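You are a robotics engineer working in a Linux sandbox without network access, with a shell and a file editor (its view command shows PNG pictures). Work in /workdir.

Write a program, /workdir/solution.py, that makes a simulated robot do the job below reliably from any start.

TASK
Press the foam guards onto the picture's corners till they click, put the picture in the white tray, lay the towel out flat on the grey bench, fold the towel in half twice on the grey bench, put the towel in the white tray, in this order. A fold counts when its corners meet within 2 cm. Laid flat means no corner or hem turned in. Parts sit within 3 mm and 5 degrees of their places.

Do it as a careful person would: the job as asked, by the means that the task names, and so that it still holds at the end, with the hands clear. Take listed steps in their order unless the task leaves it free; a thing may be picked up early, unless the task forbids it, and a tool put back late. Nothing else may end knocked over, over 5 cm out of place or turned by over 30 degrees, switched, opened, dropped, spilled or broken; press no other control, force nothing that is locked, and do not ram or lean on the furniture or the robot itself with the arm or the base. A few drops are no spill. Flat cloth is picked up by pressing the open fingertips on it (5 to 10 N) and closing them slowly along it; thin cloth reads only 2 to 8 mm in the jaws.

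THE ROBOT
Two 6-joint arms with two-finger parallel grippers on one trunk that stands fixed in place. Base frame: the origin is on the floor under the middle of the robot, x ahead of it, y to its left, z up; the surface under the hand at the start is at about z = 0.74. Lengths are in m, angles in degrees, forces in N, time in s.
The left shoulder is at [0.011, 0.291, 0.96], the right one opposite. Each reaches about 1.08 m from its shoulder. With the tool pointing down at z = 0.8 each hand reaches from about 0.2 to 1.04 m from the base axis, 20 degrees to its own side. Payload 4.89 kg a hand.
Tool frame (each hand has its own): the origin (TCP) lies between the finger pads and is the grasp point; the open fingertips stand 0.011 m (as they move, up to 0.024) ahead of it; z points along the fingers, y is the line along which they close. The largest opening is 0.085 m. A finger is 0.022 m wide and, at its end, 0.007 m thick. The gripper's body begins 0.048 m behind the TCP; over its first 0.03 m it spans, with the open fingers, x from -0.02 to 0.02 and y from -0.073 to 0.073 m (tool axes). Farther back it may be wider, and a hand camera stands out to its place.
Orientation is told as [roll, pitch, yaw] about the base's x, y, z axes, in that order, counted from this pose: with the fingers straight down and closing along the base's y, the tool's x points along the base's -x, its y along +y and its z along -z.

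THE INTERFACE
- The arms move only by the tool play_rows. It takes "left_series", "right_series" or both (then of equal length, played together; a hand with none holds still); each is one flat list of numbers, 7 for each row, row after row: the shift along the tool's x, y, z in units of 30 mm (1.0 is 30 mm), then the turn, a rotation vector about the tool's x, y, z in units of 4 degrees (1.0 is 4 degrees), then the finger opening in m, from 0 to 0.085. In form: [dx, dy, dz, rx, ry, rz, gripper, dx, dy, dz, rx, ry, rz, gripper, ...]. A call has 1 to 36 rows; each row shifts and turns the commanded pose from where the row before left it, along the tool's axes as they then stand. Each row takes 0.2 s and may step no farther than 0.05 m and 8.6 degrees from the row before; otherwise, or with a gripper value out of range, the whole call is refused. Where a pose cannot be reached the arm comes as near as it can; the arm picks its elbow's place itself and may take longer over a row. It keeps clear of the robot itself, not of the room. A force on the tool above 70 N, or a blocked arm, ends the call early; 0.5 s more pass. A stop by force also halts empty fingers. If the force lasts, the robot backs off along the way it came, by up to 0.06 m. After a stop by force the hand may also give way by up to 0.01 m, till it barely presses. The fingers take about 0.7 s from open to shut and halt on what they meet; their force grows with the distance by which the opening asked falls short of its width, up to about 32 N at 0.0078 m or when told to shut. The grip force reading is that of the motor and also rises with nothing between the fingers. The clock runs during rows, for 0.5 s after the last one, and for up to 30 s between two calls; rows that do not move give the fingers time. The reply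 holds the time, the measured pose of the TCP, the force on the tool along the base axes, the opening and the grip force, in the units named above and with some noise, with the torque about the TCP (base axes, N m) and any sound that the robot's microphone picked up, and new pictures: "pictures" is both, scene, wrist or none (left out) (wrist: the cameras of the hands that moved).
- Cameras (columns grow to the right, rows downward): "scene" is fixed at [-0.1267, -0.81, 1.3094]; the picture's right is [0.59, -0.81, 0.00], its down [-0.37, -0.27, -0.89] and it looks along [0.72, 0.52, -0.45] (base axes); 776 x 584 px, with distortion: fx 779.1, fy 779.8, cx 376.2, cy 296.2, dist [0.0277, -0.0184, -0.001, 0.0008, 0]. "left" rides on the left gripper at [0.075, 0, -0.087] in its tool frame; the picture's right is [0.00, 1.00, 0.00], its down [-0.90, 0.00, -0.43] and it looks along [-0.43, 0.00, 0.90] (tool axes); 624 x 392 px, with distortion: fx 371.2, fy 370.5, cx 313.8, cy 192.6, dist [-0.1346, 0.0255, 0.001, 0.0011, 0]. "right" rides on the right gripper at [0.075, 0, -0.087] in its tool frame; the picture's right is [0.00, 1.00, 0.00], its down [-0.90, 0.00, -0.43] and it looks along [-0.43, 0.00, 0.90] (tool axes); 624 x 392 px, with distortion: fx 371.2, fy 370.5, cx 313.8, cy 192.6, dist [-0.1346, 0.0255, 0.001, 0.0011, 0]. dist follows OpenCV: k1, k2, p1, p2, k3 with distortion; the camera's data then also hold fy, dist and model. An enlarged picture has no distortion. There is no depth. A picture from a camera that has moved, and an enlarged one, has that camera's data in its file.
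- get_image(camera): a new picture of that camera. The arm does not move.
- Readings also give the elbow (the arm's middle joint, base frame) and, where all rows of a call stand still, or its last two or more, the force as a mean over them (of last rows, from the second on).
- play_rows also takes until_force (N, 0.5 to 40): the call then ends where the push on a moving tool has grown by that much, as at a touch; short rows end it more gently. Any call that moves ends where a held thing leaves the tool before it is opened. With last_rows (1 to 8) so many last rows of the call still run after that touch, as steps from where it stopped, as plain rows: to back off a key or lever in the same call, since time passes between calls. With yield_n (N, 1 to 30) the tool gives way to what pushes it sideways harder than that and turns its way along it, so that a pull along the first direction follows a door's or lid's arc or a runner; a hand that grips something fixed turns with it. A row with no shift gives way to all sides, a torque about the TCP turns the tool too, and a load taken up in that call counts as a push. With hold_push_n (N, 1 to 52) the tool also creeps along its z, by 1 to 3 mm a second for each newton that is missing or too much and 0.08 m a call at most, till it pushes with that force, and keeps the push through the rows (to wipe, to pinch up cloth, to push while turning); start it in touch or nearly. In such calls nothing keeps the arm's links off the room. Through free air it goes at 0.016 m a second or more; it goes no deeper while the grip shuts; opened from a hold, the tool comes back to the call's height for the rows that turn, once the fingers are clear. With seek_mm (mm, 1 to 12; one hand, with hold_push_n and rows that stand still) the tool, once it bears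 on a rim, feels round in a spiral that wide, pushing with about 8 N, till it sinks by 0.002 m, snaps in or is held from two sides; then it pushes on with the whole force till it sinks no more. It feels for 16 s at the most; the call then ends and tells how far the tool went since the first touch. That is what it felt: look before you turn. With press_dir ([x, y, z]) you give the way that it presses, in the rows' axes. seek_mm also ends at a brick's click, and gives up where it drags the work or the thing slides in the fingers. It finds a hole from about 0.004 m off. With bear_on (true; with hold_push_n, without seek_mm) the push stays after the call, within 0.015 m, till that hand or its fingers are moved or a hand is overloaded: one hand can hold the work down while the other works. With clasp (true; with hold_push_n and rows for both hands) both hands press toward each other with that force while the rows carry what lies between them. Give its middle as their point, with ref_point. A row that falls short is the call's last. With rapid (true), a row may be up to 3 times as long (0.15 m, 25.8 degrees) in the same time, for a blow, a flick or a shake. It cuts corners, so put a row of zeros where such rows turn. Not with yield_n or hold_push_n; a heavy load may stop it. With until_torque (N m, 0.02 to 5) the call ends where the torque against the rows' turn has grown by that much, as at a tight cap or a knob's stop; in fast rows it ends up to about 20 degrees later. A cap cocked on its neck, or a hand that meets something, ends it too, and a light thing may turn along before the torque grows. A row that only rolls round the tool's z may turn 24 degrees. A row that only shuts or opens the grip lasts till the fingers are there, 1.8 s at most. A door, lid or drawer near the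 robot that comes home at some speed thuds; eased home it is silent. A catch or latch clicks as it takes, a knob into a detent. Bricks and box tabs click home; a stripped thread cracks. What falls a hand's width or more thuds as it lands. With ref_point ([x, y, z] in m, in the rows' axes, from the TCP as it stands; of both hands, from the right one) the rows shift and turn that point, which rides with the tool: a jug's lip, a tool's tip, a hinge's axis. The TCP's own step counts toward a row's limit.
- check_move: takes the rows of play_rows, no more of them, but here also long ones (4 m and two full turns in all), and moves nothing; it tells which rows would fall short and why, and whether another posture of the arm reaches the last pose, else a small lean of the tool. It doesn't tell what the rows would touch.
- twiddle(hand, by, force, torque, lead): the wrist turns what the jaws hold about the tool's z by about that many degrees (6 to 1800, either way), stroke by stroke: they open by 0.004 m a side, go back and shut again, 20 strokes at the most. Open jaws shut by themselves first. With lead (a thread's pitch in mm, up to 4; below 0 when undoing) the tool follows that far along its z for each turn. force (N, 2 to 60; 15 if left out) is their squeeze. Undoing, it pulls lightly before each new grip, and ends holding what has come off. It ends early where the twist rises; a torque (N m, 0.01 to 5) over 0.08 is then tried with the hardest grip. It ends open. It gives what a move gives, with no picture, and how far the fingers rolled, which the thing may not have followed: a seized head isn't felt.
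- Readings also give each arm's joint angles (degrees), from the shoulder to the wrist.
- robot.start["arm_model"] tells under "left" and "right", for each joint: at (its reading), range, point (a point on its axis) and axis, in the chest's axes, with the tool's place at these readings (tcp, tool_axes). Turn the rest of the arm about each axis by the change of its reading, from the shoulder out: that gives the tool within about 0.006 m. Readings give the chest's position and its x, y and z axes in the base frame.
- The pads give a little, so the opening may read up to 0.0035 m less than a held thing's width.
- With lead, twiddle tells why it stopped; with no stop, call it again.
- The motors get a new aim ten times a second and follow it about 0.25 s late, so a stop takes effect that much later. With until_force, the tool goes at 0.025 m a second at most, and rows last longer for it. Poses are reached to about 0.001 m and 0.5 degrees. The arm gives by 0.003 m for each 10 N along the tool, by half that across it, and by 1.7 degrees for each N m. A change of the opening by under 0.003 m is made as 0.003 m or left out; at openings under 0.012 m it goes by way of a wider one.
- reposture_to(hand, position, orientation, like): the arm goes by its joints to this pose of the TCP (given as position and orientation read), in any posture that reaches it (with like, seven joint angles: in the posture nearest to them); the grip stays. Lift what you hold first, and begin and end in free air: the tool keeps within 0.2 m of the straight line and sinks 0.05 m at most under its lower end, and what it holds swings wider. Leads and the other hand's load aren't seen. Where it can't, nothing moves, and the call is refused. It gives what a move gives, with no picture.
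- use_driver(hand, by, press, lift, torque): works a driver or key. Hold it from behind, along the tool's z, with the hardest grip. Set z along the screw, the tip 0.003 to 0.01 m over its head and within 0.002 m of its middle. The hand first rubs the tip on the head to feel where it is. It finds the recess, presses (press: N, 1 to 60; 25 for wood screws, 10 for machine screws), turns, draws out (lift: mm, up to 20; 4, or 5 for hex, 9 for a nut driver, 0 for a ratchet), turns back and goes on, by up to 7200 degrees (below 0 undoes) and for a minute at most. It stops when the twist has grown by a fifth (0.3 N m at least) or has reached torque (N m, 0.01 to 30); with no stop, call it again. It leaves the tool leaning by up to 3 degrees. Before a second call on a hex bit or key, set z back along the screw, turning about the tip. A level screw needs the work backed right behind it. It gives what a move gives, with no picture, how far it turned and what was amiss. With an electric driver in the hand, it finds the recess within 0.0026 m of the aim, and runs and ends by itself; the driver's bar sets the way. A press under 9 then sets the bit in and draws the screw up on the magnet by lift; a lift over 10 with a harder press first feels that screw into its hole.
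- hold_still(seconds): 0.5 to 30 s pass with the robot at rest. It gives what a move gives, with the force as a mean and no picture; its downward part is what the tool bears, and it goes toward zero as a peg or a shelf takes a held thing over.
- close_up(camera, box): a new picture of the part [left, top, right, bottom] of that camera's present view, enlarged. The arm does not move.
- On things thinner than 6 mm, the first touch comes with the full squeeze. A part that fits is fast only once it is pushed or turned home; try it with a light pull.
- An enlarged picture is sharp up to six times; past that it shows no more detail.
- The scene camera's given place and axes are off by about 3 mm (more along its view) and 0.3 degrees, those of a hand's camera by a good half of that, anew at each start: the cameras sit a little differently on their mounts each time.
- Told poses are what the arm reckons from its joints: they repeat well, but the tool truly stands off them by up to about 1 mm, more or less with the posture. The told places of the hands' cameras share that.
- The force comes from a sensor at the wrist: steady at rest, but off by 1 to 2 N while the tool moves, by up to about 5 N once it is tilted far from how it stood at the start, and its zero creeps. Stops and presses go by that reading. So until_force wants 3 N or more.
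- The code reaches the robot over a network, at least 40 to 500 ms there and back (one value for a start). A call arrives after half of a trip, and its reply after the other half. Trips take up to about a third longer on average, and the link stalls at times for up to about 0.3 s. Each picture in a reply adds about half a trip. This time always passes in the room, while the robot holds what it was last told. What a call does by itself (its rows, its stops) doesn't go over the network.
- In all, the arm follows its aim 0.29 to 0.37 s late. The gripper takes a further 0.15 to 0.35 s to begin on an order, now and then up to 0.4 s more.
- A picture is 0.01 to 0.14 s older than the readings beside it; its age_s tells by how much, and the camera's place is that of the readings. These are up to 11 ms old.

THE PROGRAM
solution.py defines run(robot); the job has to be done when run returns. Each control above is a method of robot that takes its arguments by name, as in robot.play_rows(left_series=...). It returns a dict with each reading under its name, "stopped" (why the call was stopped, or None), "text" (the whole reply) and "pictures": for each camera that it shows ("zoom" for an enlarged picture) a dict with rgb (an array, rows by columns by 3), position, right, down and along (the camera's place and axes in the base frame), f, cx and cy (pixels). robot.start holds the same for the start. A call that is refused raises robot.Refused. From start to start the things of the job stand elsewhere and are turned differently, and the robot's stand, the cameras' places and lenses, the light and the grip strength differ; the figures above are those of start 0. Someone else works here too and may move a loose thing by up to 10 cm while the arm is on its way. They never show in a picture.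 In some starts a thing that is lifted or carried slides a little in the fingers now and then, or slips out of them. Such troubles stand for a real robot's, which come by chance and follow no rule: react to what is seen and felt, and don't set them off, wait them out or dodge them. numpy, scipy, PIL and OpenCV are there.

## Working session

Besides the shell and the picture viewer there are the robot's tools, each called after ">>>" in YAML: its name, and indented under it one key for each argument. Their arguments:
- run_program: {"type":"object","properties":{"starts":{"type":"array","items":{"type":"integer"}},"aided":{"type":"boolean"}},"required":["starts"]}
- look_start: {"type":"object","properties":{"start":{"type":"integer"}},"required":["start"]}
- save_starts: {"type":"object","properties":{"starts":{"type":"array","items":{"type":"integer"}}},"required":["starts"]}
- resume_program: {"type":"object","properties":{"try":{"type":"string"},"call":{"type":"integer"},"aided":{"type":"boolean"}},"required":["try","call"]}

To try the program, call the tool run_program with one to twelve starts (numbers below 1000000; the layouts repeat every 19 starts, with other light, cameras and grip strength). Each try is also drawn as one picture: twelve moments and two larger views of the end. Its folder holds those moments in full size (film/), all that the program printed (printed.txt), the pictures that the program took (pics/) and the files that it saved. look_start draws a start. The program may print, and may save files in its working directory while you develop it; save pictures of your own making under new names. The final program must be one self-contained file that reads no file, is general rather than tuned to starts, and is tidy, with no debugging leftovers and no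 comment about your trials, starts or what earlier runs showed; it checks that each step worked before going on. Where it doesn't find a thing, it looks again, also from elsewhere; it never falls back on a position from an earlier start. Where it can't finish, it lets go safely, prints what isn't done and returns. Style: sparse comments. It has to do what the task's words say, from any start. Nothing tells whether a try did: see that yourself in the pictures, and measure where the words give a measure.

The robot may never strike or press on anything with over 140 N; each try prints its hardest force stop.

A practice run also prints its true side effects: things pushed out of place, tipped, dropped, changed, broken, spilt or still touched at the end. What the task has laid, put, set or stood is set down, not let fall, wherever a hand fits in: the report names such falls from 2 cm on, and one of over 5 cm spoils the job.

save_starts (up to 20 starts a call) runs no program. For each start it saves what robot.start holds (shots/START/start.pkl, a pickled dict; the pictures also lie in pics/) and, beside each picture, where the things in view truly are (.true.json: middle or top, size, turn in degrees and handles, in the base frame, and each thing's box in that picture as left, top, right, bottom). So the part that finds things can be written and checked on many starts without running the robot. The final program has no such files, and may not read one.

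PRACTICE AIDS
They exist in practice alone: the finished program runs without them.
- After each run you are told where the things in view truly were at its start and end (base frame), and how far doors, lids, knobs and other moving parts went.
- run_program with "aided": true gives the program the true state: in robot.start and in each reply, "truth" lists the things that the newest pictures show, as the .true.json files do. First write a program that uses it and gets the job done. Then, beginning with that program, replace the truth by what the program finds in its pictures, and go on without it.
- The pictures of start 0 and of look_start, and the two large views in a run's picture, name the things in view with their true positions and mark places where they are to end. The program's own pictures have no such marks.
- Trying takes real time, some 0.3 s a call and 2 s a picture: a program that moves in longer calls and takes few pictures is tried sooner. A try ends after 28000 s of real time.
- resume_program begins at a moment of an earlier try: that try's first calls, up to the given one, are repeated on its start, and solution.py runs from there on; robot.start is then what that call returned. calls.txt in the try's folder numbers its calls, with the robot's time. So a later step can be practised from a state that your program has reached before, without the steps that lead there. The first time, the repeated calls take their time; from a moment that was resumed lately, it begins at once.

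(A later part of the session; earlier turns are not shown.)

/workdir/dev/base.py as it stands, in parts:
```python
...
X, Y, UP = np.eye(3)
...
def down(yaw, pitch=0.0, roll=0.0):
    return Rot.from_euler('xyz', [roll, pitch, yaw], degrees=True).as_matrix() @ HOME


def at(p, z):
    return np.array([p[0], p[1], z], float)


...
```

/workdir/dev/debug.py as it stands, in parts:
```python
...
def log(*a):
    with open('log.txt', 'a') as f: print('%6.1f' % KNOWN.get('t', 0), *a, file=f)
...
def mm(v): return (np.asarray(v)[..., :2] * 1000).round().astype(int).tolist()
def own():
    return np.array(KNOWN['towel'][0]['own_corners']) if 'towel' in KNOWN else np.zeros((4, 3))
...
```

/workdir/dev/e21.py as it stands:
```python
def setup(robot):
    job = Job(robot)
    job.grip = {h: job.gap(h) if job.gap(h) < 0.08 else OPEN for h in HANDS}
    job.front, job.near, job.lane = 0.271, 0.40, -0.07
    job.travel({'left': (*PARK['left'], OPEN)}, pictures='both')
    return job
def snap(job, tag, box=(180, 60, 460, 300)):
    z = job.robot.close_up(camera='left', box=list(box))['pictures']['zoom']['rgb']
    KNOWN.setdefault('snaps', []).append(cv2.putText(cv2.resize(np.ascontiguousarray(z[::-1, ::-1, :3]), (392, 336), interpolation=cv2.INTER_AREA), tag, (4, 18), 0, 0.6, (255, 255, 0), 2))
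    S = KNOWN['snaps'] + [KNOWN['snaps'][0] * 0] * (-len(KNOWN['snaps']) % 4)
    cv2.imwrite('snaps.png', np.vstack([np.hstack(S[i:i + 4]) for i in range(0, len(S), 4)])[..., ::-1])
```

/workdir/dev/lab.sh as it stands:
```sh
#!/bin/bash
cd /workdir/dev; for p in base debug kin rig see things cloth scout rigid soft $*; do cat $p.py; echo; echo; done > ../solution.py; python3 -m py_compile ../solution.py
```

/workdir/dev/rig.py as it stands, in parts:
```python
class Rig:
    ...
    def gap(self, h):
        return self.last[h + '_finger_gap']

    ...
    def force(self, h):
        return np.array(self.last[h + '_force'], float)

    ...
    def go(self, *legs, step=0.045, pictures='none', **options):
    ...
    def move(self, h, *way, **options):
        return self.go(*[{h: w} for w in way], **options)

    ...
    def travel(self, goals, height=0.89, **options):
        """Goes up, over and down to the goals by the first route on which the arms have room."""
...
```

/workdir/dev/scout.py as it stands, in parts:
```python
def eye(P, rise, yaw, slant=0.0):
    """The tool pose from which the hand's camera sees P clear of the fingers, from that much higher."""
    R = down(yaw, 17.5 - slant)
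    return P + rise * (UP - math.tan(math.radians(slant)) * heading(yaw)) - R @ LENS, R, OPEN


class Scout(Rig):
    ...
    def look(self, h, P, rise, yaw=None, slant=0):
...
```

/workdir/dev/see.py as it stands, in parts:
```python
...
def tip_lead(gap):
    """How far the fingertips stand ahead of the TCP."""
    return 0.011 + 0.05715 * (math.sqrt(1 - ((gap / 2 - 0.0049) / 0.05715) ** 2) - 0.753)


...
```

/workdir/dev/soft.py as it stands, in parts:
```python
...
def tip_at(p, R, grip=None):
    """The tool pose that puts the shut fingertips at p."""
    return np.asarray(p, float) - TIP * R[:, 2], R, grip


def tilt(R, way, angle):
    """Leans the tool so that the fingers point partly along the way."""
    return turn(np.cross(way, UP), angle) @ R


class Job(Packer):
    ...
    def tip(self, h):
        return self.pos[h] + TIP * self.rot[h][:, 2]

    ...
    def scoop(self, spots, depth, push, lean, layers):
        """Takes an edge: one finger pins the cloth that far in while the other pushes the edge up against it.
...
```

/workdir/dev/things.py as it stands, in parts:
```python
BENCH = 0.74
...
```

```bash
cd /workdir; cat dev/see.py dev/things.py dev/cloth.py dev/scout.py
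```

```text
EITHER, AROUND, BODY = range(3)


def ramp(x, low, high):
    return np.clip((x - low) / (high - low), 0, 1).astype(np.float32)


def oblong(a, b):
    return np.array([[a, b], [-a, b], [-a, -b], [a, -b]]) / 2


def place(pose, points, z=0.0):
    """Points of a thing at pose (x, y, yaw) in the base frame."""
    points = np.asarray(points, float)
    return at(pose, 0) + points[..., :1] * heading(pose[2]) + points[..., 1:2] * heading(pose[2] + 90) + np.multiply.outer(z, UP)


def local(pose, P):
    return (np.asarray(P, float)[..., :2] - pose[:2]) @ np.array([heading(pose[2])[:2], heading(pose[2] + 90)[:2]]).T


def tip_lead(gap):
    """How far the fingertips stand ahead of the TCP."""
    return 0.011 + 0.05715 * (math.sqrt(1 - ((gap / 2 - 0.0049) / 0.05715) ** 2) - 0.753)


class View:
    """A hand camera's picture with its colours sorted out."""

    def __init__(self, pic, tool, gap, white=None, mount=np.zeros(6)):
        self.rgb = np.ascontiguousarray(pic['rgb'][..., :3]).astype(np.uint8)
        self.c = np.array(pic['position'], float)
        u, _, vt = np.linalg.svd(np.array([pic['right'], pic['down'], pic['along']], float))
        self.c += mount[:3] @ u @ vt
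        self.A = Rot.from_rotvec(-mount[3:]).as_matrix() @ u @ vt
        self.K = np.array([[pic['f'], 0, pic['cx']], [0, pic.get('fy', pic['f']), pic['cy']], [0, 0, 1.0]])
        self.dist = np.array(pic['dist'] if pic.get('dist') is not None else [0.0] * 5, float)
        self.free = self.beside_fingers(tool, gap)
        soft = cv2.GaussianBlur(self.rgb.astype(np.float32), (0, 0), 0.8) + 4
        self.white = self.bench_colour(soft) if white is None else white
        r, g, b = cv2.split(soft / self.white.astype(np.float32))
        rg, gb = np.log(r / g), np.log(g / b)
        self.light = (r + g + b) / 3
        self.warm = rg + gb
        self.cool = b - r
        self.rusty = ramp(rg, -0.08, 0.3)
        self.red = ramp(rg - gb, 0.2, 0.4)
        self.blue = ramp(self.cool, 0.4, 0.6) * ramp(self.warm, -0.4, -0.6)
        self.brown = ramp(rg, 0.05, 0.2) * (1 - self.red) * ramp(gb, 0.5, 0.4)
        self.grey = ramp(np.hypot(rg, gb), 0.2, 0.12) * ramp(self.light, 0.5, 0.72)
        near = cv2.GaussianBlur(self.red, (0, 0), 10) + 1e-4
        self.cream = ramp(self.light * near / (cv2.GaussianBlur(r * self.red, (0, 0), 10) + 2e-4), 0.88, 1.06) * (1 - self.red)
        self.dark = -self.light
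        self.slate = np.maximum(ramp(self.light, 0.75, 0.6) * ramp(rg, 0.06, 0.0), self.blue)
        self.line = ramp(cv2.morphologyEx(np.log(self.light), cv2.MORPH_TOPHAT, np.ones((7, 7))), 0.02, 0.14)
        self.bare = self.free * (cv2.morphologyEx(self.red, cv2.MORPH_CLOSE, np.ones((15, 15))) < 0.5)
        self.plain = self.bare * (cv2.dilate(self.blue, np.ones((5, 5))) < 0.5)

    def beside_fingers(self, tool, gap):
        p, R = tool
        free = np.ones(self.rgb.shape[:2], np.float32)
        tip, y = tip_lead(gap), gap / 2
        pad = [(0.013, y - 0.001, tip + 0.002), (0.013, y + 0.010, tip + 0.002), (0.013, y - 0.001, tip - 0.04), (0.013, y + 0.017, tip - 0.04)]
        link = [(0.016, y - 0.001, tip - 0.036), (0.016, y + 0.027, tip - 0.03), (0.02, 0.012 + y / 3, -0.035), (0.02, 0.045 + y * 0.7, -0.035)]
        for side in (1, -1):
            for part in (pad, link):
                uv = self.project(p + np.array([(s * a, side * b, c) for a, b, c in part for s in (1, -1)]) @ R.T, clip=False)
                cv2.fillConvexPoly(free, cv2.convexHull(np.int32(uv.round())), 0)
        return free

    def bench_colour(self, soft):
        px = soft[self.free > 0][::7]
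        px = px[px.mean(1) > np.percentile(px.mean(1), 35)]
        tint = np.log(px[:, :2] / px[:, 1:])
        count, xs, ys = np.histogram2d(*tint.T, bins=50, range=[[-0.2, 0.3]] * 2)
        i, j = np.unravel_index(np.argmax(cv2.GaussianBlur(count, (0, 0), 2)), count.shape)
        return np.median(px[np.hypot(tint[:, 0] - xs[i], tint[:, 1] - ys[j]) < 0.05], 0)

    def project(self, P, clip=True):
        q = (np.asarray(P, float) - self.c) @ self.A.T
        z = np.maximum(q[..., 2], 1e-6)
        x, y = q[..., 0] / z, q[..., 1] / z
        r2 = x * x + y * y
        k1, k2, p1, p2, k3 = self.dist
        off = ((q[..., 2] < 0.01) | (r2 > 1.6)) & clip
        r2 = np.minimum(r2, 1.6)
        k = 1 + r2 * (k1 + r2 * (k2 + r2 * k3))
        u = (x * k + 2 * p1 * x * y + p2 * (r2 + 2 * x * x)) * self.K[0, 0] + self.K[0, 2]
        v = (y * k + p1 * (r2 + 2 * y * y) + 2 * p2 * x * y) * self.K[1, 1] + self.K[1, 2]
        return np.stack([np.where(off, -1e4, u), np.where(off, -1e4, v)], -1)

    def sample(self, P, layer):
        uv = self.project(P).astype(np.float32)
        return cv2.remap(getattr(self, layer), uv[..., 0], uv[..., 1], cv2.INTER_LINEAR)


class Chart:
    """A level sheet at height z on which views are drawn; rows run along x, columns along y."""

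    def __init__(self, views, centre, half, res, z):
        self.views, self.res, self.z = views, res, z
        half = np.broadcast_to(half, 2)
        self.origin = np.asarray(centre, float)[:2] - half
        self.P = self.point(np.moveaxis(np.indices(np.int32(2 * half / res) + 1), 0, -1))

    def point(self, ij):
        xy = self.origin + np.asarray(ij, float) * self.res
        return np.concatenate([xy, np.full(xy.shape[:-1] + (1,), self.z)], -1)

    def pixels(self, P):
        return np.int32(np.round((np.asarray(P, float)[..., :2] - self.origin) / self.res))[..., ::-1].copy()

    def draw(self, layer, where='free'):
        total, seen = 0, 0
        for view in self.views:
            w = (view.sample(self.P, where) > 0.99) * ((view.c[2] - self.z) / np.linalg.norm(self.P - view.c, axis=-1)) ** 8
            total, seen = total + w * view.sample(self.P, layer), seen + w
        return (total / np.maximum(seen, 1e-9)).astype(np.float32), (seen > 0).astype(np.float32)


def search(chart, image, seen, shape, yaws, count=1):
    """The poses at which the shape's body stands out most from its surround, each with its contrast.
    A shape is a list of outlines, the outermost first, each labelled BODY, AROUND or EITHER."""
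    n = int(np.linalg.norm(shape[0][0], axis=1).max() / chart.res) + 1
    best, best_yaw = np.full(image.shape, -9.0, np.float32), np.zeros(image.shape)
    for yaw in yaws:
        stencil = np.zeros((2 * n + 1, 2 * n + 1), np.uint8)
        for outline, label in shape:
            ij = place((0, 0, yaw), outline)[:, 1::-1] / chart.res + n
            cv2.fillPoly(stencil, [np.int32(ij * 16)], label, shift=4)
        means, share = [], 1.0
        for label in (BODY, AROUND):
            k = np.float32(stencil == label)
            k /= k.sum()
            part = np.maximum(cv2.filter2D(seen, -1, k, borderType=cv2.BORDER_CONSTANT), 1e-3)
            means.append(cv2.filter2D(image * seen, -1, k, borderType=cv2.BORDER_CONSTANT) / part)
            share = share * np.minimum(part / 0.75, 1)
        score = (means[0] - means[1]) * share
        best_yaw[score > best] = yaw
        best = np.maximum(best, score)
    found = []
    for _ in range(count):
        ij = np.unravel_index(np.argmax(best), best.shape)
        found.append((np.array([*chart.point(ij)[:2], best_yaw[ij]]), float(best[ij])))
        best[np.linalg.norm(chart.P - chart.P[ij], axis=-1) < 0.6 * np.ptp(shape[1][0], axis=0).min()] = -9
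    return found


def refine(views, layer, pose, edges, reaches, least, where='free'):
    """Fits the pose to the steps down in a layer across edges (from, to, top z, foot z; the thing on their left).
    Gives the pose and the share of the edges in sight that agree."""
    points, normals, heights = [], [], []
    for a, b, top, foot in edges:
        a, b = np.array(a, float), np.array(b, float)
        for t in np.linspace(0, 1, int(np.linalg.norm(b - a) / 0.002) + 2):
            points.append(a + t * (b - a))
            normals.append(unit([b[1] - a[1], a[0] - b[0]]))
            heights.append((top, foot))
    points, normals, heights = np.array(points), np.array(normals), np.array(heights)
    pose, agree = np.array(pose, float), 0.0
    for reach in reaches:
        n = place((0, 0, pose[2]), normals)
        offsets = np.linspace(-1, 1, 41) * (reach + 0.002)
        k = max(1, round(0.0012 / (offsets[1] - offsets[0])))
        rows, misses, weights, shown = [], [], [], 0
        for view in views:
            facing = np.sum((view.c - place(pose, points)) * n, 1) > 0
            P = place(pose, points, np.where(facing, heights[:, 1], heights[:, 0]))
            lines = P[:, None] + offsets[:, None] * n[:, None]
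            profile = cv2.GaussianBlur(view.sample(lines, layer), (2 * k + 1, 1), 0)
            step = profile[:, :-2 * k] - profile[:, 2 * k:]
            peak = np.maximum(step - 0.7 * step.max(1, keepdims=True), 0) + 1e-9
            peak *= np.abs(np.arange(step.shape[1]) - step.argmax(1)[:, None]) <= 2 * k
            clear = view.sample(lines, where).min(1) > 0.99
            shown += clear.sum()
            arm = P - at(pose, 0)
            rows.append(np.c_[n[:, :2], arm[:, 0] * n[:, 1] - arm[:, 1] * n[:, 0]])
            misses.append(peak @ offsets[k:-k] / (peak.sum(1) + 1e-12))
            weights.append(clear * ramp(step.max(1), least / 2, least * 1.5))
        J, miss, weight = np.vstack(rows), np.concatenate(misses), np.concatenate(weights)
        change = np.zeros(3)
        for scale in (reach, reach / 2, reach / 4, reach / 4):
            w = weight / (1 + ((miss - J @ change) / scale) ** 2) ** 2
            change = np.linalg.solve(J.T @ (J * w[:, None]) + np.diag([0.3, 0.3, 0.0003]), J.T @ (w * miss))
        pose += [change[0], change[1], math.degrees(change[2])]
        agree = np.sum((weight > 0.5) & (np.abs(miss - J @ change) < 0.6 * reach)) / max(shown, 0.3 * len(points))
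    return pose, agree
BENCH = 0.74
BOARD_TOP, BOARD_SIZE = BENCH + 0.014, (0.22, 0.34)
TRAY_FLOOR, TRAY_RIM, TRAY_SIZE = BENCH + 0.004, BENCH + 0.055, (0.23, 0.29)
FRAME_SIZE, FRAME_HEIGHT, BAR, GLASS = (0.17, 0.13), 0.02, 0.018, 0.006
GUARD_HEIGHT, GUARD_CAP, GUARD_GRIP = 0.019, 0.008, 0.0105
GUARD_TOPS = np.array([BOARD_TOP, BENCH, BOARD_TOP + FRAME_HEIGHT]) + GUARD_HEIGHT
GUARD = np.array([[-24, -24], [24, -24], [24, 5], [5, 5], [5, 24], [-24, 24]]) / 1000


def sides(outline, top, foot, trim):
    edges = []
    for a, b in zip(outline, np.roll(outline, -1, 0)):
        edges.append((a + unit(b - a) * trim, b - unit(b - a) * trim, top, foot))
    return edges


def rings(size, *bands):
    return [(oblong(size[0] + 2 * out, size[1] + 2 * out), label) for out, label in bands]


def fit_frame(views, pose, foot=BOARD_TOP):
    top = foot + FRAME_HEIGHT
    outer = sides(oblong(*FRAME_SIZE), top, foot, 0.036)
    inner = sides(oblong(FRAME_SIZE[0] - 2 * BAR, FRAME_SIZE[1] - 2 * BAR)[::-1], top, top - 0.005, 0.003)
    pose, agree = refine(views, 'rusty', pose, outer + inner, (0.006, 0.004), 0.15, 'plain')
    return refine(views, 'rusty', pose, outer, (0.002, 0.002), 0.15, 'plain')[0], agree


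def find_frame(views, centre, half, foot=BOARD_TOP):
    chart = Chart(views, centre, half, 0.003, foot + 0.016)
    shape = rings(FRAME_SIZE, (0.012, AROUND), (0, BODY), (-BAR, AROUND))
    (pose, score), = search(chart, *chart.draw('brown', 'plain'), shape, np.arange(0, 180, 3.0))
    pose, agree = fit_frame(views, pose, foot)
    return pose if score > 0.3 and agree > 0.45 else None


def fit_guard(views, pose, top, reaches=(0.005, 0.003, 0.0015), squash=(1, 1)):
    edges = sides(GUARD * squash, top, top - GUARD_HEIGHT, 0.002)
    for k in (1, 4):
        a, b = edges[k][:2]
        edges[k] = (a + unit(b - a) * 0.006, b - unit(b - a) * 0.006, top, top - GUARD_CAP)
    return refine(views, 'cool', pose, edges, reaches, 0.1)


def find_guards(views, centre, half, top):
    chart = Chart(views, centre, half, 0.002, top - 0.004)
    found = search(chart, *chart.draw('blue'), [(oblong(0.06, 0.06), AROUND), (GUARD, BODY)], np.arange(0, 360, 9.0), 6)
    fits = [fit_guard(views, pose, top) for pose, score in found if score > 0.45]
    return [pose for pose, agree in fits if agree > 0.55]


def find_board(views, centre, half, front=0):
    chart = Chart(views, centre, half, 0.004, BOARD_TOP)
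    slate, seen = chart.draw('slate', 'bare')
    a, b = BOARD_SIZE
    shape = rings(BOARD_SIZE, (0.016, AROUND), (-0.004, BODY), (-0.02, EITHER))
    (pose, score), = search(chart, slate, seen * (chart.P[..., 0] > front), shape, np.arange(0, 180, 3.0))
    pose, _ = refine(views, 'dark', pose, sides(oblong(a - 0.007, b - 0.007), BOARD_TOP, BOARD_TOP, 0.01), (0.012, 0.006, 0.004), 0.08, 'bare')
    return pose if score > 0.25 else None


def find_tray(views, centre, half):
    """The tray is known by the thin bright line of its rim."""
    shape = rings(TRAY_SIZE, (0.024, AROUND), (0.008, EITHER), (0.001, BODY), (-0.005, EITHER), (-0.012, AROUND), (-0.03, EITHER))
    chart = Chart(views, centre, half, 0.004, TRAY_RIM)
    line, seen = chart.draw('line', 'bare')
    (pose, score), = search(chart, cv2.dilate(line, np.ones((3, 3))), seen, shape, np.arange(0, 180, 3.0))
    pose, agree = refine(views, 'line', pose, sides(oblong(*TRAY_SIZE), TRAY_RIM, TRAY_RIM, 0.01), (0.008, 0.005), 0.1, 'bare')
    return pose if score > 0.35 and agree > 0.6 else None


def find_front(views):
    """The x of the bench's front edge."""
    chart = Chart(views, (0.45, -0.1), (0.4, 0.5), 0.004, BENCH)
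    grey, seen = chart.draw('grey')
    solid = cv2.erode(np.uint8((grey > 0.5) | (seen == 0)), np.ones((12, 5), np.uint8), anchor=(2, 0)) * seen
    first = solid.argmax(0)[solid.any(0)]
    return chart.point((np.percentile(first, 35), 0))[0] + 0.009 if len(first) > 50 else None
TOWEL_SIZE, LAYER = (0.295, 0.414), 0.0055
STRIPE, SELVAGE = 0.0162, 0.0008
HEM_BANDS = {'cream': ((0.003, 0.012, 1), (0.022, 0.062, 0), (0.074, 0.082, 1)),
             'red': ((0.004, 0.045, 0), (0.057, 0.066, 1), (0.078, 0.09, 0))}
Tip = namedtuple('Tip', 'point run ahead behind doubt hem')


def disc(radius, res):
    return cv2.getStructuringElement(cv2.MORPH_ELLIPSE, (2 * round(radius / res) + 1,) * 2)


class Cloth:
    """The towel as seen from above: its mask, its cream stripes and its outline, which runs anticlockwise."""

    STEP = 0.002

    def __init__(self, views, centre, half, z):
        self.chart = chart = Chart(views, centre, half, 0.0015, z)
        red, self.seen = chart.draw('red')
        red = cv2.morphologyEx(np.uint8(red > 0.5), cv2.MORPH_OPEN, disc(0.003, chart.res))
        banded = cv2.morphologyEx(red, cv2.MORPH_CLOSE, disc(0.012, chart.res))
        count, labels, stats, _ = cv2.connectedComponentsWithStats(banded)
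        self.found = count > 1 and stats[1:, 4].max() * chart.res ** 2 > 0.008
        if not self.found:
            return
        self.red = red * (labels == 1 + np.argmax(stats[1:, 4]))
        self.cream = self.adjoining(chart.draw('cream')[0] > 0.5, chart.draw('light')[0], banded)
        whole = cv2.morphologyEx(self.red | self.cream, cv2.MORPH_CLOSE, disc(0.0045, chart.res))
        whole = cv2.morphologyEx(whole, cv2.MORPH_OPEN, disc(0.003, chart.res))
        contour = max(cv2.findContours(whole, cv2.RETR_EXTERNAL, cv2.CHAIN_APPROX_NONE)[0], key=cv2.contourArea)
        self.mask = cv2.drawContours(np.zeros_like(whole), [contour], -1, 1, -1)
        self.cream *= self.mask
        self.area = self.mask.sum() * chart.res ** 2
        self.centre = chart.P[self.mask > 0].mean(0)
        hidden = chart.point(contour[cv2.erode(self.seen, np.ones((7, 7)), borderValue=0)[contour[:, 0, 1], contour[:, 0, 0]] == 0, 0, ::-1])
        self.hidden = hidden[len(hidden) // 2] if len(hidden) > 3 else None
        ring = gaussian_filter1d(chart.point(contour[:, 0, ::-1]), 1.2, axis=0, mode='wrap')
        if np.cross(ring, np.roll(ring, -1, 0))[:, 2].sum() < 0:
            ring = ring[::-1]
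        run = np.r_[0, np.cumsum(np.linalg.norm(np.diff(ring, axis=0), axis=1))]
        self.outline = np.stack([np.interp(np.arange(0, run[-1], self.STEP), run, c) for c in ring.T], 1)

    def adjoining(self, pale, light, banded):
        """The pale cells between red bands, or next to one and lighter than the bench beyond."""
        cells, nearest = distance_transform_edt(self.red == 0, return_indices=True)
        way = (np.indices(pale.shape) - nearest) / np.maximum(cells, 1)
        beyond = map_coordinates(light, nearest + way * 0.026 / self.chart.res, order=0, mode='nearest')
        pale = pale & ((banded > 0) | (light > 1.07 * beyond)) & (cells * self.chart.res < STRIPE + 0.005)
        return np.uint8(pale & pale[tuple(np.int32(np.round(nearest + way * np.minimum(cells, 4))))] & (self.red == 0))

    def along(self, i, start, end):
        steps = np.arange(round(abs(start) / self.STEP), round(abs(end) / self.STEP) + 1) * int(np.sign(end))
        return self.outline[(i + steps) % len(self.outline)]

    def likeness(self, point, hem, side, bands):
        """How well the stripes by a point match those by a corner with its hem that way."""
        shares = []
        for start, end, pale in bands:
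            P = point + np.linspace(0.006, 0.055, 10)[:, None, None] * hem + np.linspace(start, end, 6)[:, None] * side
            shares.append(map_coordinates(self.cream if pale else self.red, self.chart.pixels(P).T[::-1], order=0).mean())
        return np.mean(shares) / 2 + min(shares) / 2

    def tips(self):
        """Where the outline is pointed, each place with the doubt that it is a corner of the towel and not of a fold."""
        k, found = round(0.03 / self.STEP), []
        ahead, behind = np.roll(self.outline, -k, 0) - self.outline, np.roll(self.outline, k, 0) - self.outline
        angles = np.degrees(np.arctan2(np.cross(ahead, behind)[:, 2], np.sum(ahead * behind, 1))) % 360
        for i in np.flatnonzero((angles == minimum_filter1d(angles, 2 * k + 1, mode='wrap')) & (angles < 150)):
            point, ways = self.outline[i], [unit(np.diff(self.along(i, s * 0.008, s * 0.045), axis=0).sum(0)) for s in (1, -1)]
            angle = (bearing(ways[1]) - bearing(ways[0])) % 360
            like, hem = max((self.likeness(point, *ways[::way], bands), hem) for hem, bands in HEM_BANDS.items() for way in (1, -1))
            pale = self.cream[(np.linalg.norm(self.chart.P - point, axis=-1) < 0.034) & (self.mask > 0)].mean()
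            by_stripes, by_shape = 1.5 * (1 - like) + abs(angle - 88) / 70, 0.45 + 3 * pale + max(angle - 95, 0) / 100
            found.append(Tip(point, i * self.STEP, *ways, *min((by_stripes, hem), (by_shape, 'red'))))
        return found

    def edges(self):
        """Pairs of tips that may be the ends of an edge, in the outline's order, each with a cost; short hems cost least."""
        pairs, girth = [], len(self.outline) * self.STEP
        for first, second in itertools.permutations(self.tips(), 2):
            span, run = apart(first.point, second.point), (second.run - first.run) % girth
            long = first.hem != second.hem
            if span > 0.12 and run < girth / 2:
                misfit = 20 * max(span - TOWEL_SIZE[long] - 0.015, 0) + 3 * abs(run - TOWEL_SIZE[long]) + 5 * max(0.2 - span, 0)
                pairs.append((first.doubt + second.doubt + misfit + 0.25 * long, first, second))
        return pairs

    def corners(self):
        """The outline's four corners (near right, far right, far left, near left), and how much of each is missing."""
        found, missing = [], []
        yaw = wrap(cv2.minAreaRect(np.float32(self.outline[:, :2]))[2], 90)
        for slant in (-135, -45, 45, 135):
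            i = np.argmax(self.outline @ heading(yaw + slant))
            lines = []
            for sign in (1, -1):
                dx, dy, x, y = cv2.fitLine(np.float32(self.along(i, sign * 0.008, sign * 0.05)[:, :2]), cv2.DIST_HUBER, 0.001, 1e-4, 1e-4)[:, 0]
                inward = np.array([-dy, dx]) * np.sign(np.array([-dy, dx]) @ (self.centre[:2] - (x, y)))
                lines.append((inward, inward @ (x, y) + SELVAGE))
            (n, c), (m, d) = lines
            square = abs(n @ m) < 0.45
            corner = at(np.linalg.solve([n, m], [c, d]), self.chart.z) if square else self.outline[i]
            found.append(corner)
            missing.append(apart(corner, self.outline[i]) if square else 0.03)
        return np.array(found), np.array(missing)

    def flat(self):
        """The corners if the towel lies square and open, with no corner or hem turned in."""
        corners, missing = self.corners()
        lengths = np.array([apart(corners[k], corners[k - 1]) for k in range(4)])
        error = lengths - np.tile(TOWEL_SIZE, 2)
        log('flat?', 'area %.4f' % self.area, (error * 1000).round(), (missing * 1000).round(), mm(corners[:, None] - own()[np.linalg.norm(corners[:, None] - own(), axis=-1).argmin(1)][:, None]), towel_fact())  #D
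        return corners if self.area > 0.117 and missing.max() < 0.0065 and -0.016 < error.min() and error.max() < 0.012 else None
def eye(P, rise, yaw, slant=0.0):
    """The tool pose from which the hand's camera sees P clear of the fingers, from that much higher."""
    R = down(yaw, 17.5 - slant)
    return P + rise * (UP - math.tan(math.radians(slant)) * heading(yaw)) - R @ LENS, R, OPEN


class Scout(Rig):
    """Adds looking with the hands' cameras."""

    def __init__(self, robot):
        super().__init__(robot)
        self.white = dict.fromkeys(HANDS)
        self.mount = {h: np.zeros(6) for h in HANDS}

    def view(self, h):
        if h not in (self.last.get('pictures') or {}):
            self.move(h, (), pictures='wrist')
        view = View(self.last['pictures'][h], self.measured(h), self.gap(h), self.white[h], self.mount[h])
        self.white[h] = view.white
        return view

    def look(self, h, P, rise, yaw=None, slant=0):
        if yaw is None:
            yaw = lean_and_yaw(self.rot[h])[1]
            yaw = yaw if self.ease(h, eye(P, rise, yaw, slant)) >= 0 else bearing(P - BASE[h])
        ways = sorted(itertools.product((0, 12, 24, 36), range(-150, 181, 30)), key=lambda w: w[0] + abs(w[1]) / 4)
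        poses = [eye(P, rise, yaw + swing, slant + lean) for lean, swing in ways]
        pose = next((p for p in poses if p[0][0] < 0.92 and self.ease(h, p) >= 0), None)
        goals = {h: pose or max(poses, key=lambda p: self.ease(h, p))}
        if apart(self.pos[OTHER[h]], P) < min(0.4, apart(PARK[OTHER[h]][0], P) - 0.02):
            goals[OTHER[h]] = PARK[OTHER[h]]
        self.travel(goals, height=0.86, pictures='wrist')
        return self.view(h)

    def calibrate(self, h, guards, top):
        """Finds how the camera sits on its mount from the guards' apparent shifts between views."""
        middle, yaw = at(np.mean(guards, 0), top), wrap(lean_and_yaw(self.rot[h])[1], 90)
        rows, spots = [], []
        for swing, rise in ((0, 0.2), (90, 0.28), (170, 0.2), (-90, 0.2)):
            view = self.look(h, middle, rise, yaw + swing * SIDE[h])
            for k, guard in enumerate(guards):
                pose, agree = fit_guard([view], guard, top, (0.008, 0.005, 0.003, 0.0015))
                if agree > 0.7:
                    ray = at(pose, top) - view.c
                    flat = (np.eye(3) - np.outer(ray, UP) / ray[2])[:2]
                    rows.append(np.c_[-flat @ view.A.T, -flat @ np.cross(view.A, ray).T, np.kron(np.eye(len(guards))[k], np.eye(2))])
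                    spots.append(pose[:2] - guard[:2])
        if len(rows) >= 6:
            J, shift = np.vstack(rows), np.concatenate(spots)
            doubt = np.r_[0.002, 0.002, 0.003, [0.003] * 3, [0.1] * 2 * len(guards)]
            weight = np.ones(len(shift))
            for _ in range(4):
                fit = np.linalg.solve(J.T @ (J * weight[:, None]) + np.diag((0.0004 / doubt) ** 2), J.T @ (weight * shift))
                weight = 1 / (1 + ((shift - J @ fit) / 0.001) ** 2)
            self.mount[h] += fit[:6]
            log('mount', h, len(rows), (fit[:6] * 1000).round(1), 'rms %.2f' % (1000 * np.std(shift - J @ fit)), [miss(self, 'corner guard', g + [*fit[6 + 2 * k:8 + 2 * k], 0], 360) for k, g in enumerate(guards)])  #D
```

```bash
cd /workdir; for s in 0 1 2 4 5 6 7 8 10 11 17 18; do echo "== $s"; grep -E "FOLD|BOXED|lifted|carried 0.0[01].*SPREAD|scoop" runs/046_start$s/log.txt | cut -c1-190; done
```

```text
== 0
 395.1 scoop [(0.0045, 0.7407), (0.0048, 0.7423)]
 405.1 FOLD1 [-3, -14] [-8, 3] STILL [[0, 0], [0, 0], [0, 0], [0, 0]] seen [[1, -1], [200, -5], [198, -4], [3, 1]] open 0.51 top 0.757
 415.7 scoop [(0.009, 0.7424), (0.0061, 0.7446)]
 427.0 FOLD2 SPREAD 21 REL [[-1, -15, 4], [-6, 5, -14], [1, 3, -5]] seen [[-3, -152], [208, -139], [204, 2], [-3, -5]] c2 [-6, -3] open 0.27 top 0.774
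 446.2 scoop [(0.0147, 0.7462)]
 449.9 lifted 0.0144
 460.6 carried 0.0141 SPREAD 17 REL [[3, -17, 9], [2, -10, -48], [-5, -3, -30]]
 474.0 BOXED 356 DELTA [[-6, 1], [-1, -10], [-9, -7]] SPREAD 15 REL [[-7, -14, 5], [-7, -4, -27], [-8, -4, -10]] c2 [-106, 77] open 0.25 top 0.813
== 1
 452.1 scoop [(0.0041, 0.741), (0.0044, 0.7417)]
 462.6 FOLD1 [-11, -10] [-7, 6] STILL [[0, 0], [0, 0], [0, 0], [0, 0]] seen [[-1, 0], [206, 0], [195, 0], [4, 0]] open 0.50 top 0.760
 474.3 scoop [(0.0085, 0.7435), (0.0068, 0.7456)]
 486.1 FOLD2 SPREAD 9 REL [[-8, -5, 9], [-5, 0, -11], [0, -5, -5]] seen [[-7, -140], [204, -135], [209, 7], [-4, 2]] c2 [0, 5] open 0.26 top 0.779
 506.4 scoop [(0.0105, 0.7474)]
 510.3 lifted 0.0099
 522.0 carried 0.0099 SPREAD 24 REL [[0, -12, 17], [-23, -4, -34], [-2, 2, -8]]
 535.6 BOXED 528 DELTA [[-5, -9], [8, 7], [2, 6]] SPREAD 26 REL [[-13, -14, -2], [3, 7, -13], [2, 1, -5]] c2 [-111, 79] open 0.25 top 0.809
== 2
 366.2 scoop [(0.0043, 0.742), (0.0043, 0.7414)]
 376.2 FOLD1 [7, -1] [7, 5] STILL [[0, 0], [0, 0], [0, 0], [0, 0]] seen [[7, 0], [204, 5], [203, 5], [0, 0]] open 0.52 top 0.759
 387.4 scoop [(0.0068, 0.7444), (0.0065, 0.7435)]
 398.8 FOLD2 SPREAD 15 REL [[6, 0, 5], [12, 6, 13], [5, -7, 18]] seen [[-1, -145], [210, -132], [201, 10], [-5, -9]] c2 [-5, 1] open 0.26 top 0.776
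 417.8 scoop [(0.0112, 0.7459)]
 421.5 lifted 0.0104
 432.7 carried 0.0086 SPREAD 36 REL [[-9, 13, 51], [21, 25, 71], [26, 8, 88]]
 445.7 BOXED 178 DELTA [[-7, 14], [-16, 5], [-17, -1]] SPREAD 24 REL [[1, 14, 9], [-3, 11, 16], [-13, -6, 9]] c2 [-94, 74] open 0.25 top 0.813
== 4
 684.5 scoop [(0.0045, 0.7423), (0.0064, 0.7429)]
 694.7 FOLD1 [2, -14] [-8, 0] STILL [[0, 0], [0, 0], [0, 0], [0, 0]] seen [[7, -6], [196, -6], [199, -8], [-7, -4]] open 0.50 top 0.763
 706.9 scoop [(0.0067, 0.7449), (0.0072, 0.7448)]
 718.6 FOLD2 SPREAD 20 REL [[15, -8, 7], [-4, -1, -10], [3, 1, -5]] seen [[10, -153], [219, -134], [206, 7], [1, -7]] c2 [3, -6] open 0.26 top 0.776
 738.2 scoop [(0.0128, 0.747)]
 742.0 lifted 0.012
 752.9 carried 0.0104 SPREAD 21 REL [[18, -7, -3], [-2, -1, -42], [4, -2, -11]]
 766.0 BOXED 547 DELTA [[-13, -13], [19, 10], [4, 1]] SPREAD 33 REL [[0, -21, 19], [15, 8, -1], [7, 1, -1]] c2 [-120, 74] open 0.25 top 0.809
== 5
 399.5 scoop [(0.0059, 0.741), (0.0048, 0.7419)]
 410.0 FOLD1 [5, -9] [10, 10] STILL [[0, 0], [0, 0], [0, 0], [0, 0]] seen [[-3, -2], [202, -6], [201, 5], [-2, 5]] open 0.51 top 0.774
 422.5 scoop [(0.0067, 0.7445), (0.0073, 0.7447)]
 436.2 FOLD2 SPREAD 30 REL [[3, -9, 6], [4, -18, 14], [-11, -28, 23]] seen [[-14, -147], [204, -141], [207, 0], [5, 4]] c2 [4, 1] open 0.27 top 0.775
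 458.2 scoop [(0.0165, 0.748)]
 462.2 lifted 0.016
 473.9 carried 0.0148 SPREAD 16 REL [[2, -7, 18], [12, -11, 29], [1, -16, 7]]
 491.1 BOXED 519 DELTA [[-7, -5], [-8, 0], [-7, -3]] SPREAD 35 REL [[-4, -14, 8], [-4, -19, 20], [-17, -31, 1]] c2 [-91, 83] open 0.24 top 0.820
== 6
 629.8 scoop [(0.006, 0.7415), (0.0068, 0.7419)]
 639.6 FOLD1 [-12, -9] [-1, 8] STILL [[0, 0], [0, 0], [0, 0], [0, 0]] seen [[3, 2], [200, 13], [202, 18], [-1, 4]] open 0.51 top 0.765
 651.0 scoop [(0.01, 0.7437), (0.0072, 0.7442)]
 662.5 FOLD2 SPREAD 18 REL [[-4, -11, 8], [-4, 7, -11], [-2, 1, -6]] seen [[6, -143], [218, -121], [204, 19], [-4, 3]] c2 [2, 1] open 0.26 top 0.775
 680.8 scoop [(0.0128, 0.7469)]
 684.6 lifted 0.0124
 695.6 carried 0.0112 SPREAD 13 REL [[7, -10, 4], [0, -5, -50], [-5, -4, -29]]
 708.8 BOXED 541 DELTA [[-4, -12], [16, 12], [7, 5]] SPREAD 46 REL [[-10, -22, -3], [13, 18, -9], [5, 6, -4]] c2 [-110, 69] open 0.25 top 0.806
== 7
 332.8 scoop [(0.0048, 0.7409), (0.0048, 0.7423)]
 343.3 FOLD1 [4, -6] [8, 3] STILL [[0, 0], [0, 0], [0, 0], [0, 0]] seen [[4, 3], [204, 9], [206, 8], [1, 2]] open 0.51 top 0.759
 355.6 scoop [(0.0103, 0.7434), (0.0101, 0.7439)]
 367.1 FOLD2 SPREAD 14 REL [[3, -6, 6], [5, 2, 18], [-2, -10, 29]] seen [[-3, -139], [210, -136], [209, 9], [-4, -1]] c2 [0, 4] open 0.26 top 0.777
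 387.2 scoop [(0.0127, 0.7472)]
 391.1 lifted 0.0125
 403.2 carried 0.0125 SPREAD 21 REL [[0, 2, 17], [7, 20, 53], [12, 7, 69]]
 417.0 BOXED 362 DELTA [[8, 15], [4, 16], [-1, 10]] SPREAD 22 REL [[11, 9, 11], [10, 18, 22], [-3, 0, 27]] c2 [-118, 62] open 0.25 top 0.813
== 8
 530.4 scoop [(0.0083, 0.742), (0.0077, 0.742)]
 540.9 FOLD1 [-1, 1] [-6, -10] STILL [[0, 0], [0, 0], [0, 0], [0, 0]] seen [[2, -1], [202, -9], [197, -5], [-3, -1]] open 0.51 top 0.762
 552.9 scoop [(0.0099, 0.7436), (0.0077, 0.7454)]
 564.6 FOLD2 SPREAD 9 REL [[-1, 1, -6], [5, -6, 11], [5, 1, 5]] seen [[-6, -143], [203, -145], [209, -4], [3, -1]] c2 [-6, 3] open 0.26 top 0.777
 584.8 scoop [(0.0144, 0.7467)]
 588.6 lifted 0.0134
 600.3 carried 0.0131 SPREAD 17 REL [[-1, -6, -17], [16, -5, 56], [7, 9, 41]]
 613.8 BOXED 526 DELTA [[7, -24], [-9, -13], [-6, -4]] SPREAD 24 REL [[7, -23, -12], [-4, -19, 15], [-1, -3, 7]] c2 [-110, 78] open 0.23 top 0.817
== 10
 760.2 scoop [(0.0048, 0.7417), (0.004, 0.7426)]
 770.0 FOLD1 [-15, -11] [-5, 4] STILL [[0, 0], [0, 0], [0, 0], [0, 0]] seen [[-7, 2], [203, 3], [205, 6], [3, 1]] open 0.51 top 0.761
 781.9 scoop [(0.0091, 0.7438), (0.004, 0.7441)]
 793.3 FOLD2 SPREAD 21 REL [[-4, -13, 13], [-5, 8, -12], [-1, 5, -7]] seen [[2, -151], [214, -130], [205, 11], [3, -4]] c2 [0, 2] open 0.26 top 0.780
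 811.4 scoop [(0.0125, 0.7476)]
 815.2 lifted 0.0112
 826.4 carried 0.0099 SPREAD 22 REL [[-2, -14, 0], [-10, -18, -57], [-10, 4, -21]]
 839.5 BOXED 548 DELTA [[-7, -6], [11, 2], [3, 1]] SPREAD 34 REL [[-13, -18, -1], [6, 9, -22], [3, 6, -7]] c2 [-114, 66] open 0.25 top 0.810
== 11
 439.8 scoop [(0.0043, 0.7414), (0.0043, 0.7419)]
 450.1 FOLD1 [5, 3] [6, 9] STILL [[0, 0], [0, 0], [0, 0], [0, 0]] seen [[4, -1], [205, -11], [200, -12], [0, 1]] open 0.52 top 0.758
 461.8 scoop [(0.0112, 0.7437), (0.0072, 0.7446)]
 473.2 FOLD2 SPREAD 8 REL [[5, 3, 5], [8, 1, 13], [3, 1, 23]] seen [[-16, -143], [195, -149], [208, -12], [0, -2]] c2 [0, 2] open 0.26 top 0.777
 492.8 scoop [(0.0132, 0.7463)]
 496.6 lifted 0.0124
 508.2 carried 0.0103 SPREAD 32 REL [[0, 12, 27], [22, 23, 45], [28, 13, 66]]
 521.3 BOXED 546 DELTA [[-13, -8], [-23, -16], [-33, -24]] SPREAD 37 REL [[-8, -5, 2], [-15, -16, 12], [-29, -24, 12]] c2 [-88, 95] open 0.25 top 0.808
== 17
 565.2 scoop [(0.0043, 0.7428), (0.0043, 0.7415)]
 575.7 FOLD1 [5, -4] [7, 10] STILL [[0, 0], [0, 0], [0, 0], [0, 0]] seen [[1, 1], [202, 1], [200, 1], [-1, 1]] open 0.51 top 0.763
 587.5 scoop [(0.0092, 0.7444), (0.0064, 0.7449)]
 599.2 FOLD2 SPREAD 17 REL [[5, -4, 6], [8, -6, 13], [7, -16, 23]] seen [[-1, -153], [207, -134], [203, 8], [-3, -4]] c2 [-5, -3] open 0.26 top 0.778
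 618.3 scoop [(0.0144, 0.7462)]
 622.2 lifted 0.0132
 633.6 carried 0.0108 SPREAD 42 REL [[-14, 39, 49], [4, 39, 68], [12, 22, 86]]
 646.6 BOXED 531 DELTA [[7, 28], [5, 23], [-6, 8]] SPREAD 34 REL [[14, 23, 16], [14, 16, 24], [0, -8, 31]] c2 [-127, 45] open 0.24 top 0.815
== 18
 409.0 scoop [(0.0045, 0.7411), (0.0045, 0.7415)]
 418.5 FOLD1 [6, -4] [11, 4] STILL [[0, 0], [0, 0], [0, 0], [0, 0]] seen [[-5, 10], [200, 3], [206, 5], [3, -4]] open 0.51 top 0.761
 429.6 scoop [(0.0092, 0.7438), (0.0065, 0.7452)]
 441.1 FOLD2 SPREAD 14 REL [[1, -4, 5], [-5, -3, 11], [-10, -10, 20]] seen [[-12, -138], [200, -134], [211, 4], [-7, 2]] c2 [3, 3] open 0.26 top 0.781
 460.3 scoop [(0.0127, 0.7468)]
 464.1 lifted 0.0127
 475.2 carried 0.0107 SPREAD 11 REL [[8, -4, 14], [11, 0, 27], [7, -5, 25]]
 488.2 BOXED 543 DELTA [[-19, -15], [-20, -14], [-25, -24]] SPREAD 49 REL [[-18, -19, 6], [-25, -17, 9], [-36, -33, 3]] c2 [-81, 100] open 0.25 top 0.807
```

```bash
cd /workdir; cat dev/e23.py; echo ------; cat dev/e24.py; cat /tmp/last.sh; python3 -c "import mujoco" 2>&1 | tail -1
```

```text
def gather(job, p, out, R0, depth, lean0, pin, push):
    h = 'right'
    def pose(opening):
        lean = max(lean0, min(math.degrees(math.asin(min(pin / (opening + 0.007), 1))), 36))
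        sin, cos, R = math.sin(math.radians(lean)), math.cos(math.radians(lean)), tilt(R0, -out, lean)
        return at(p - out * depth, BENCH + max((opening + 0.007) * sin, 0.009)) + (out * cos - UP * sin) * opening / 2 - tip_lead(opening) * R[:, 2], R
    wide = min((depth + 0.011) / math.cos(math.radians(lean0)), 0.085)
    q, R = pose(wide)
    job.travel({h: (q + 0.06 * UP, R, wide)})
    job.move(h, (q + 0.006 * UP,), step=0.03)
    steps = np.linspace(wide, 0.016, int((wide - 0.016) / 0.004) + 1)
    job.go({h: (), 'rows': 6}, *[{h: (pose(now)[0] + 0.006 * UP, pose(now)[1], ask)} for now, ask in zip([*steps, 0.013], [*steps[1:], 0.0, 0.0])], hold_push_n=push)
def run(robot):
    job = setup(robot); h = 'right'
    depth, lean0, pin, push, side, L0, L1, zend = V
    job.look(h, (0.5, -0.4, 0.75), 0.45, 0)
    t = KNOWN['white tray'][0]; job.tray = np.array([*t['centre'][:2], t['yaw']])
    t = KNOWN['picture'][0]; job.frame = np.array([*t['centre'][:2], t['yaw']])
    C = own(); near_left = np.array([C[:, 0].min(), C[:, 1].max(), BENCH]); along = X
    a = C[[1, 0, 3]] - C[2]
    plans = []
    for flip, yaw in itertools.product((90, -90), job.frame[2] + np.array([0, 180])):
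        R, lie = down(bearing(along) + flip), heading(yaw)
        end, held = place((*job.frame[:2], yaw), (-0.097 + depth, 0.068 - side)), turn(UP, yaw - bearing(along)) @ R
        L = 0.207 - depth
        way = [tip_at(at(end + x * lie, PILE + z), tilt(held, lie, Q)) for x, z, Q in ((L, 0.26, L0), (L, L + 0.035, L0), (L - 0.012, L - 0.004, L0), (max(zend - 0.035, 0) * 0.6 + 0.02, zend + 0.025, (L0 + 3 * L1) / 4), (max(zend - 0.035, 0) * 0.6, zend, L1))]
        plans.append((min(job.ease(h, *way, (near_left, tilt(R, along, 27))), 0.01) - 1e-5 * abs(wrap(yaw)), R, way, lie))
    ease, R, way, lie = max(plans, key=lambda p: p[0])
    gather(job, near_left + side * np.cross(along, UP), -along, R, depth, lean0, pin, push)
    start, gap, S = job.tip(h), job.gap(h), job.rot[h]
    job.move(h, *[tip_at(at(start + x * along, z), Q) for x, z, Q in ((0.015, 0.79, S), (0.13, 0.92, tilt(R, along, L0)), (0.15, 1.03, tilt(R, along, L0)))], step=0.025, pictures='wrist')
    b = spread()
    job.move(h, way[0], (), (), step=0.025)
    job.move(h, *way, step=0.02, pictures='wrist')
    c = spread(bearing(lie))
    p = job.pos[h] - 0.06 * job.rot[h][:, 2]
    job.move(h, (None, None, 0.04), (), (), (p,), (at(p, 0.95),), step=0.025, pictures='wrist')
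    job.look(h, at(job.tray, 0.78), 0.26, bearing(lie))
    d = (own()[[1, 0, 3]] - own()[2]) @ turn(UP, bearing(lie))
    log('V', V, 'ease %.3f' % ease, round(bearing(lie)), 'gap', gap, 'lifted', b[2], 'down', c[2], 'DELTA', mm(d - a), *spread(bearing(lie)), 'c2', mm(local((*job.frame[:2], bearing(lie)), own()[2])), own()[2][2])
V = (0.06, 10, 0.011, 8, 0.05, 20, 35, 0.06)
------
def run(robot):
    job = setup(robot); A, B = 'left', 'right'
    side, lift, swing, lean, inx, iny, tz, L0, L1, zend = V
    t = [t for t in KNOWN['white tray']][0]; job.tray = np.array([*t['centre'][:2], t['yaw']])
    job.look(B, at(job.tray, 0.77), 0.3, 0)
    t = KNOWN['picture'][0]; job.frame = np.array([*t['centre'][:2], t['yaw']])
    C = own(); c = np.array([C[:, 0].min(), C[:, 1].max(), BENCH]); along = X; across = -Y
    a = C[[1, 0, 3]] - C[2]
    R = down(180)
    job.scoop({A: (c + side * along, -across, R)}, 0.045, 7, 27, 4)
    start = job.tip(A)
    job.move(A, tip_at(at(start, 0.775), tilt(R, across, 27)), tip_at(at(start + 0.007 * across, BENCH + lift), tilt(R, across, 35)), step=0.02)
    d = turn(UP, swing) @ across
    S0 = down(bearing(d) + 90); S = tilt(S0, d, lean)
    T = c + inx * across + iny * along + tz * UP
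    job.travel({B: tip_at(T - 0.1 * S[:, 2], S, 0.055)})
    job.move(B, tip_at(T - 0.06 * S[:, 2], S), (), pictures='wrist')
    rel = lambda: ((own()[[2, 1, 0, 3]] - job.tip(B)) @ job.rot[B] * 1000).round().astype(int).tolist()
    log('room', job.room({}), job.room({B: [tip_at(T, S)]}), rel())
    job.move(B, tip_at(T, S), (), step=0.015, pictures='wrist')
    log('in', rel(), job.force(B))
    job.move(B, *[(None, None, w) for w in (0.04, 0.03, 0.02, 0.0)], pictures='wrist')
    log('shut', job.gap(B), rel(), job.force(B))
    p = job.pos[A]; z = job.rot[A][:, 2]
    job.move(A, (None, None, 0.035), (), (), (p - 0.06 * z,), (p - 0.08 * z + 0.1 * along + 0.1 * UP,), step=0.025)
    job.move(A, PARK[A])
    job.move(B, *[tip_at(at(T + x * d, z), tilt(S0, d, L)) for x, z, L in ((0.03, 0.82, 40), (0.15, 0.95, 10), (0.18, 1.06, L0))], (), step=0.025, pictures='wrist')
    log('hang', job.gap(B), rel())
    plans = []
    for yaw in job.frame[2] + np.array([0, 180]):
        spin = turn(UP, yaw - bearing(along)); E = place((*job.frame[:2], yaw), (-0.0705, 0.038)); e = spin @ d
        way = [tip_at(at(E + x * e, 0.772 + z), spin @ tilt(S0, d, L)) for x, z, L in ((0.195, 0.29, L0), (0.195, 0.235, L0), (0.18, 0.2, L0), (0.11, 0.125, L0), (0.025, 0.05, (L0 + 3 * L1) / 4), (0, zend, L1))]
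        plans.append((min(job.ease(B, *way), 0.01) - 1e-5 * abs(wrap(yaw)), way, yaw, e))
    ease, way, yaw, e = max(plans, key=lambda p: p[0])
    job.move(B, way[0], (), (), step=0.025)
    job.move(B, *way, step=0.02, pictures='wrist')
    log('down', job.gap(B), rel(), [round(p[0], 3) for p in plans], yaw)
    p = job.pos[B]; z = job.rot[B][:, 2]
    job.move(B, (None, None, 0.035), (), (), (p - 0.05 * z,), (at(p - 0.05 * z, 0.93),), step=0.02)
    job.look(B, at(job.tray, 0.78), 0.26, yaw)
    log('V', V, 'DELTA', mm((own()[[1, 0, 3]] - own()[2]) @ turn(UP, yaw) - a), *spread(yaw), 'c2', mm(local((*job.frame[:2], yaw), own()[2])))
V = (0.10, 0.065, 48, 50, 0.043, 0.035, 0.033, -10, 35, 0.022)
cd /workdir; r=$(ls -d runs/* | tail -1); echo $r; cut -c1-${1:-400} $r/log.txt
```

```bash
cd /workdir; cat > dev/e26.py <<'E'
def jaw(p, R0, way, lean, opening):
    R = tilt(R0, way, lean)
    s, c = math.sin(math.radians(lean)), math.cos(math.radians(lean))
    return np.asarray(p, float) + (way * c + UP * s) * opening / 2 - tip_lead(opening) * R[:, 2], R
def run(robot):
    job = setup(robot); h = 'right'
    side, depth, lean, wide, adv, zl = V
    job.look(h, (0.5, job.lane, 0.75), 0.35, 0)
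    C = own(); c = np.array([C[:, 0].min(), C[:, 1].max(), BENCH]); along = X
    a = C[[1, 0, 3]] - C[2]; log('before', mm(a), np.argsort(C[:, 2]))
    order = np.argsort(C[:, 2])
    rel = lambda: ((own()[order] - job.tip(h)) @ job.rot[h] * 1000).round().astype(int).tolist()
    R = down(90)
    job.travel({'left': eye(c + 0.03 * X + 0.02 * UP, 0.11, -90, 65)})
    def shot(tag):
        job.go({'left': ()}, pictures='wrist'); snap(job, tag, (222, 170, 402, 324)); log(tag, job.gap(h), rel(), job.force(h))
    job.scoop({h: (c - side * Y, -along, R)}, depth, 8, 10, 4)
    shot('scoop')
    p = job.tip(h); g = job.gap(h)
    q = at(p - 0.012 * along, BENCH + zl)
    job.move(h, tip_at(p + 0.004 * UP, job.rot[h]), jaw(q, R, along, lean, g), step=0.01)
    shot('lean')
    steps = np.linspace(g, wide, 6)
    job.move(h, *[(*jaw(q, R, along, lean, now), ask) for now, ask in zip([steps[0], *steps], [*steps[1:], wide, wide])])
    shot('open')
    q = q + adv * along
    job.move(h, jaw(q, R, along, lean, wide), (), step=0.005)
    shot('adv')
    steps = np.linspace(wide, 0.016, 7)
    job.move(h, *[(*jaw(q, R, along, lean, now), ask) for now, ask in zip([*steps, 0.012], [*steps[1:], 0, 0])])
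    shot('shut')
    start = job.tip(h)
    job.move(h, tip_at(at(start + 0.005 * along, 0.80), tilt(R, along, lean - 5)))
    shot('up')
    job.move(h, *[tip_at(at(start + x * along, z), tilt(R, along, L)) for x, z, L in ((0.06, 0.88, 35), (0.17, 0.98, 10), (0.19, 1.03, 10))], step=0.025, pictures='wrist')
    log('hang', job.gap(h), rel())
    job.go({h: (), 'rows': 35}, pictures='wrist')
    log('hang', job.gap(h), rel())
V = (0.024, 0.038, 55, 0.045, 0.025, 0.010)
E
dev/lab.sh e21 e26
```

```text
(no output)
```

>>> resume_program:
  try: "044_start16"
  call: 125
  aided: true

```text
start 16: the program ran to its end; ended at 445 s after 25 calls; force stops 0; side effects: hand towel is still touched; picture: runs/047_start16/film.png
truly, at the start (base frame, m): corner guard middle [0.379, -0.089, 0.763], turned -4.0 degrees; corner guard middle [0.384, -0.013, 0.763], turned -4.0 degrees; corner guard middle [0.479, -0.095, 0.763], turned -4.0 degrees; corner guard middle [0.484, -0.02, 0.763], turned -4.0 degrees; picture middle [0.442, 0.111, 0.764], turned -4.0 degrees; white tray top [0.478, -0.543, 0.744], turned -68.0 degrees; towel middle [0.503, -0.222, 0.76], its own corners [[0.477, -0.264, 0.743], [0.588, -0.299, 0.744], [0.503, -0.093, 0.783], [0.355, -0.272, 0.743]], 30% lying open; grey bench top [0.67, -0.27, 0.74], turned -90.0 degrees; picture board middle [0.437, 0.033, 0.749], turned -4.0 degrees; white tray middle [0.478, -0.543, 0.767], turned -68.0 degrees
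truly, at the end (base frame, m): corner guard middle [0.521, -0.471, 0.763], turned -158.0 degrees; corner guard middle [0.556, -0.557, 0.763], turned 111.0 degrees; corner guard middle [0.397, -0.522, 0.763], turned -68.0 degrees; corner guard middle [0.433, -0.608, 0.763], turned 22.0 degrees; picture middle [0.477, -0.54, 0.754], turned -158.0 degrees; white tray top [0.478, -0.543, 0.744], turned -68.0 degrees; towel middle [0.616, 0.021, 0.896], its own corners [[0.618, 0.055, 1.037], [0.616, 0.054, 1.038], [0.579, 0.035, 0.793], [0.62, 0.046, 1.035]], 11% lying open; grey bench top [0.67, -0.27, 0.74], turned -90.0 degrees; picture board middle [0.438, 0.285, 0.749], turned -5.0 degrees
```

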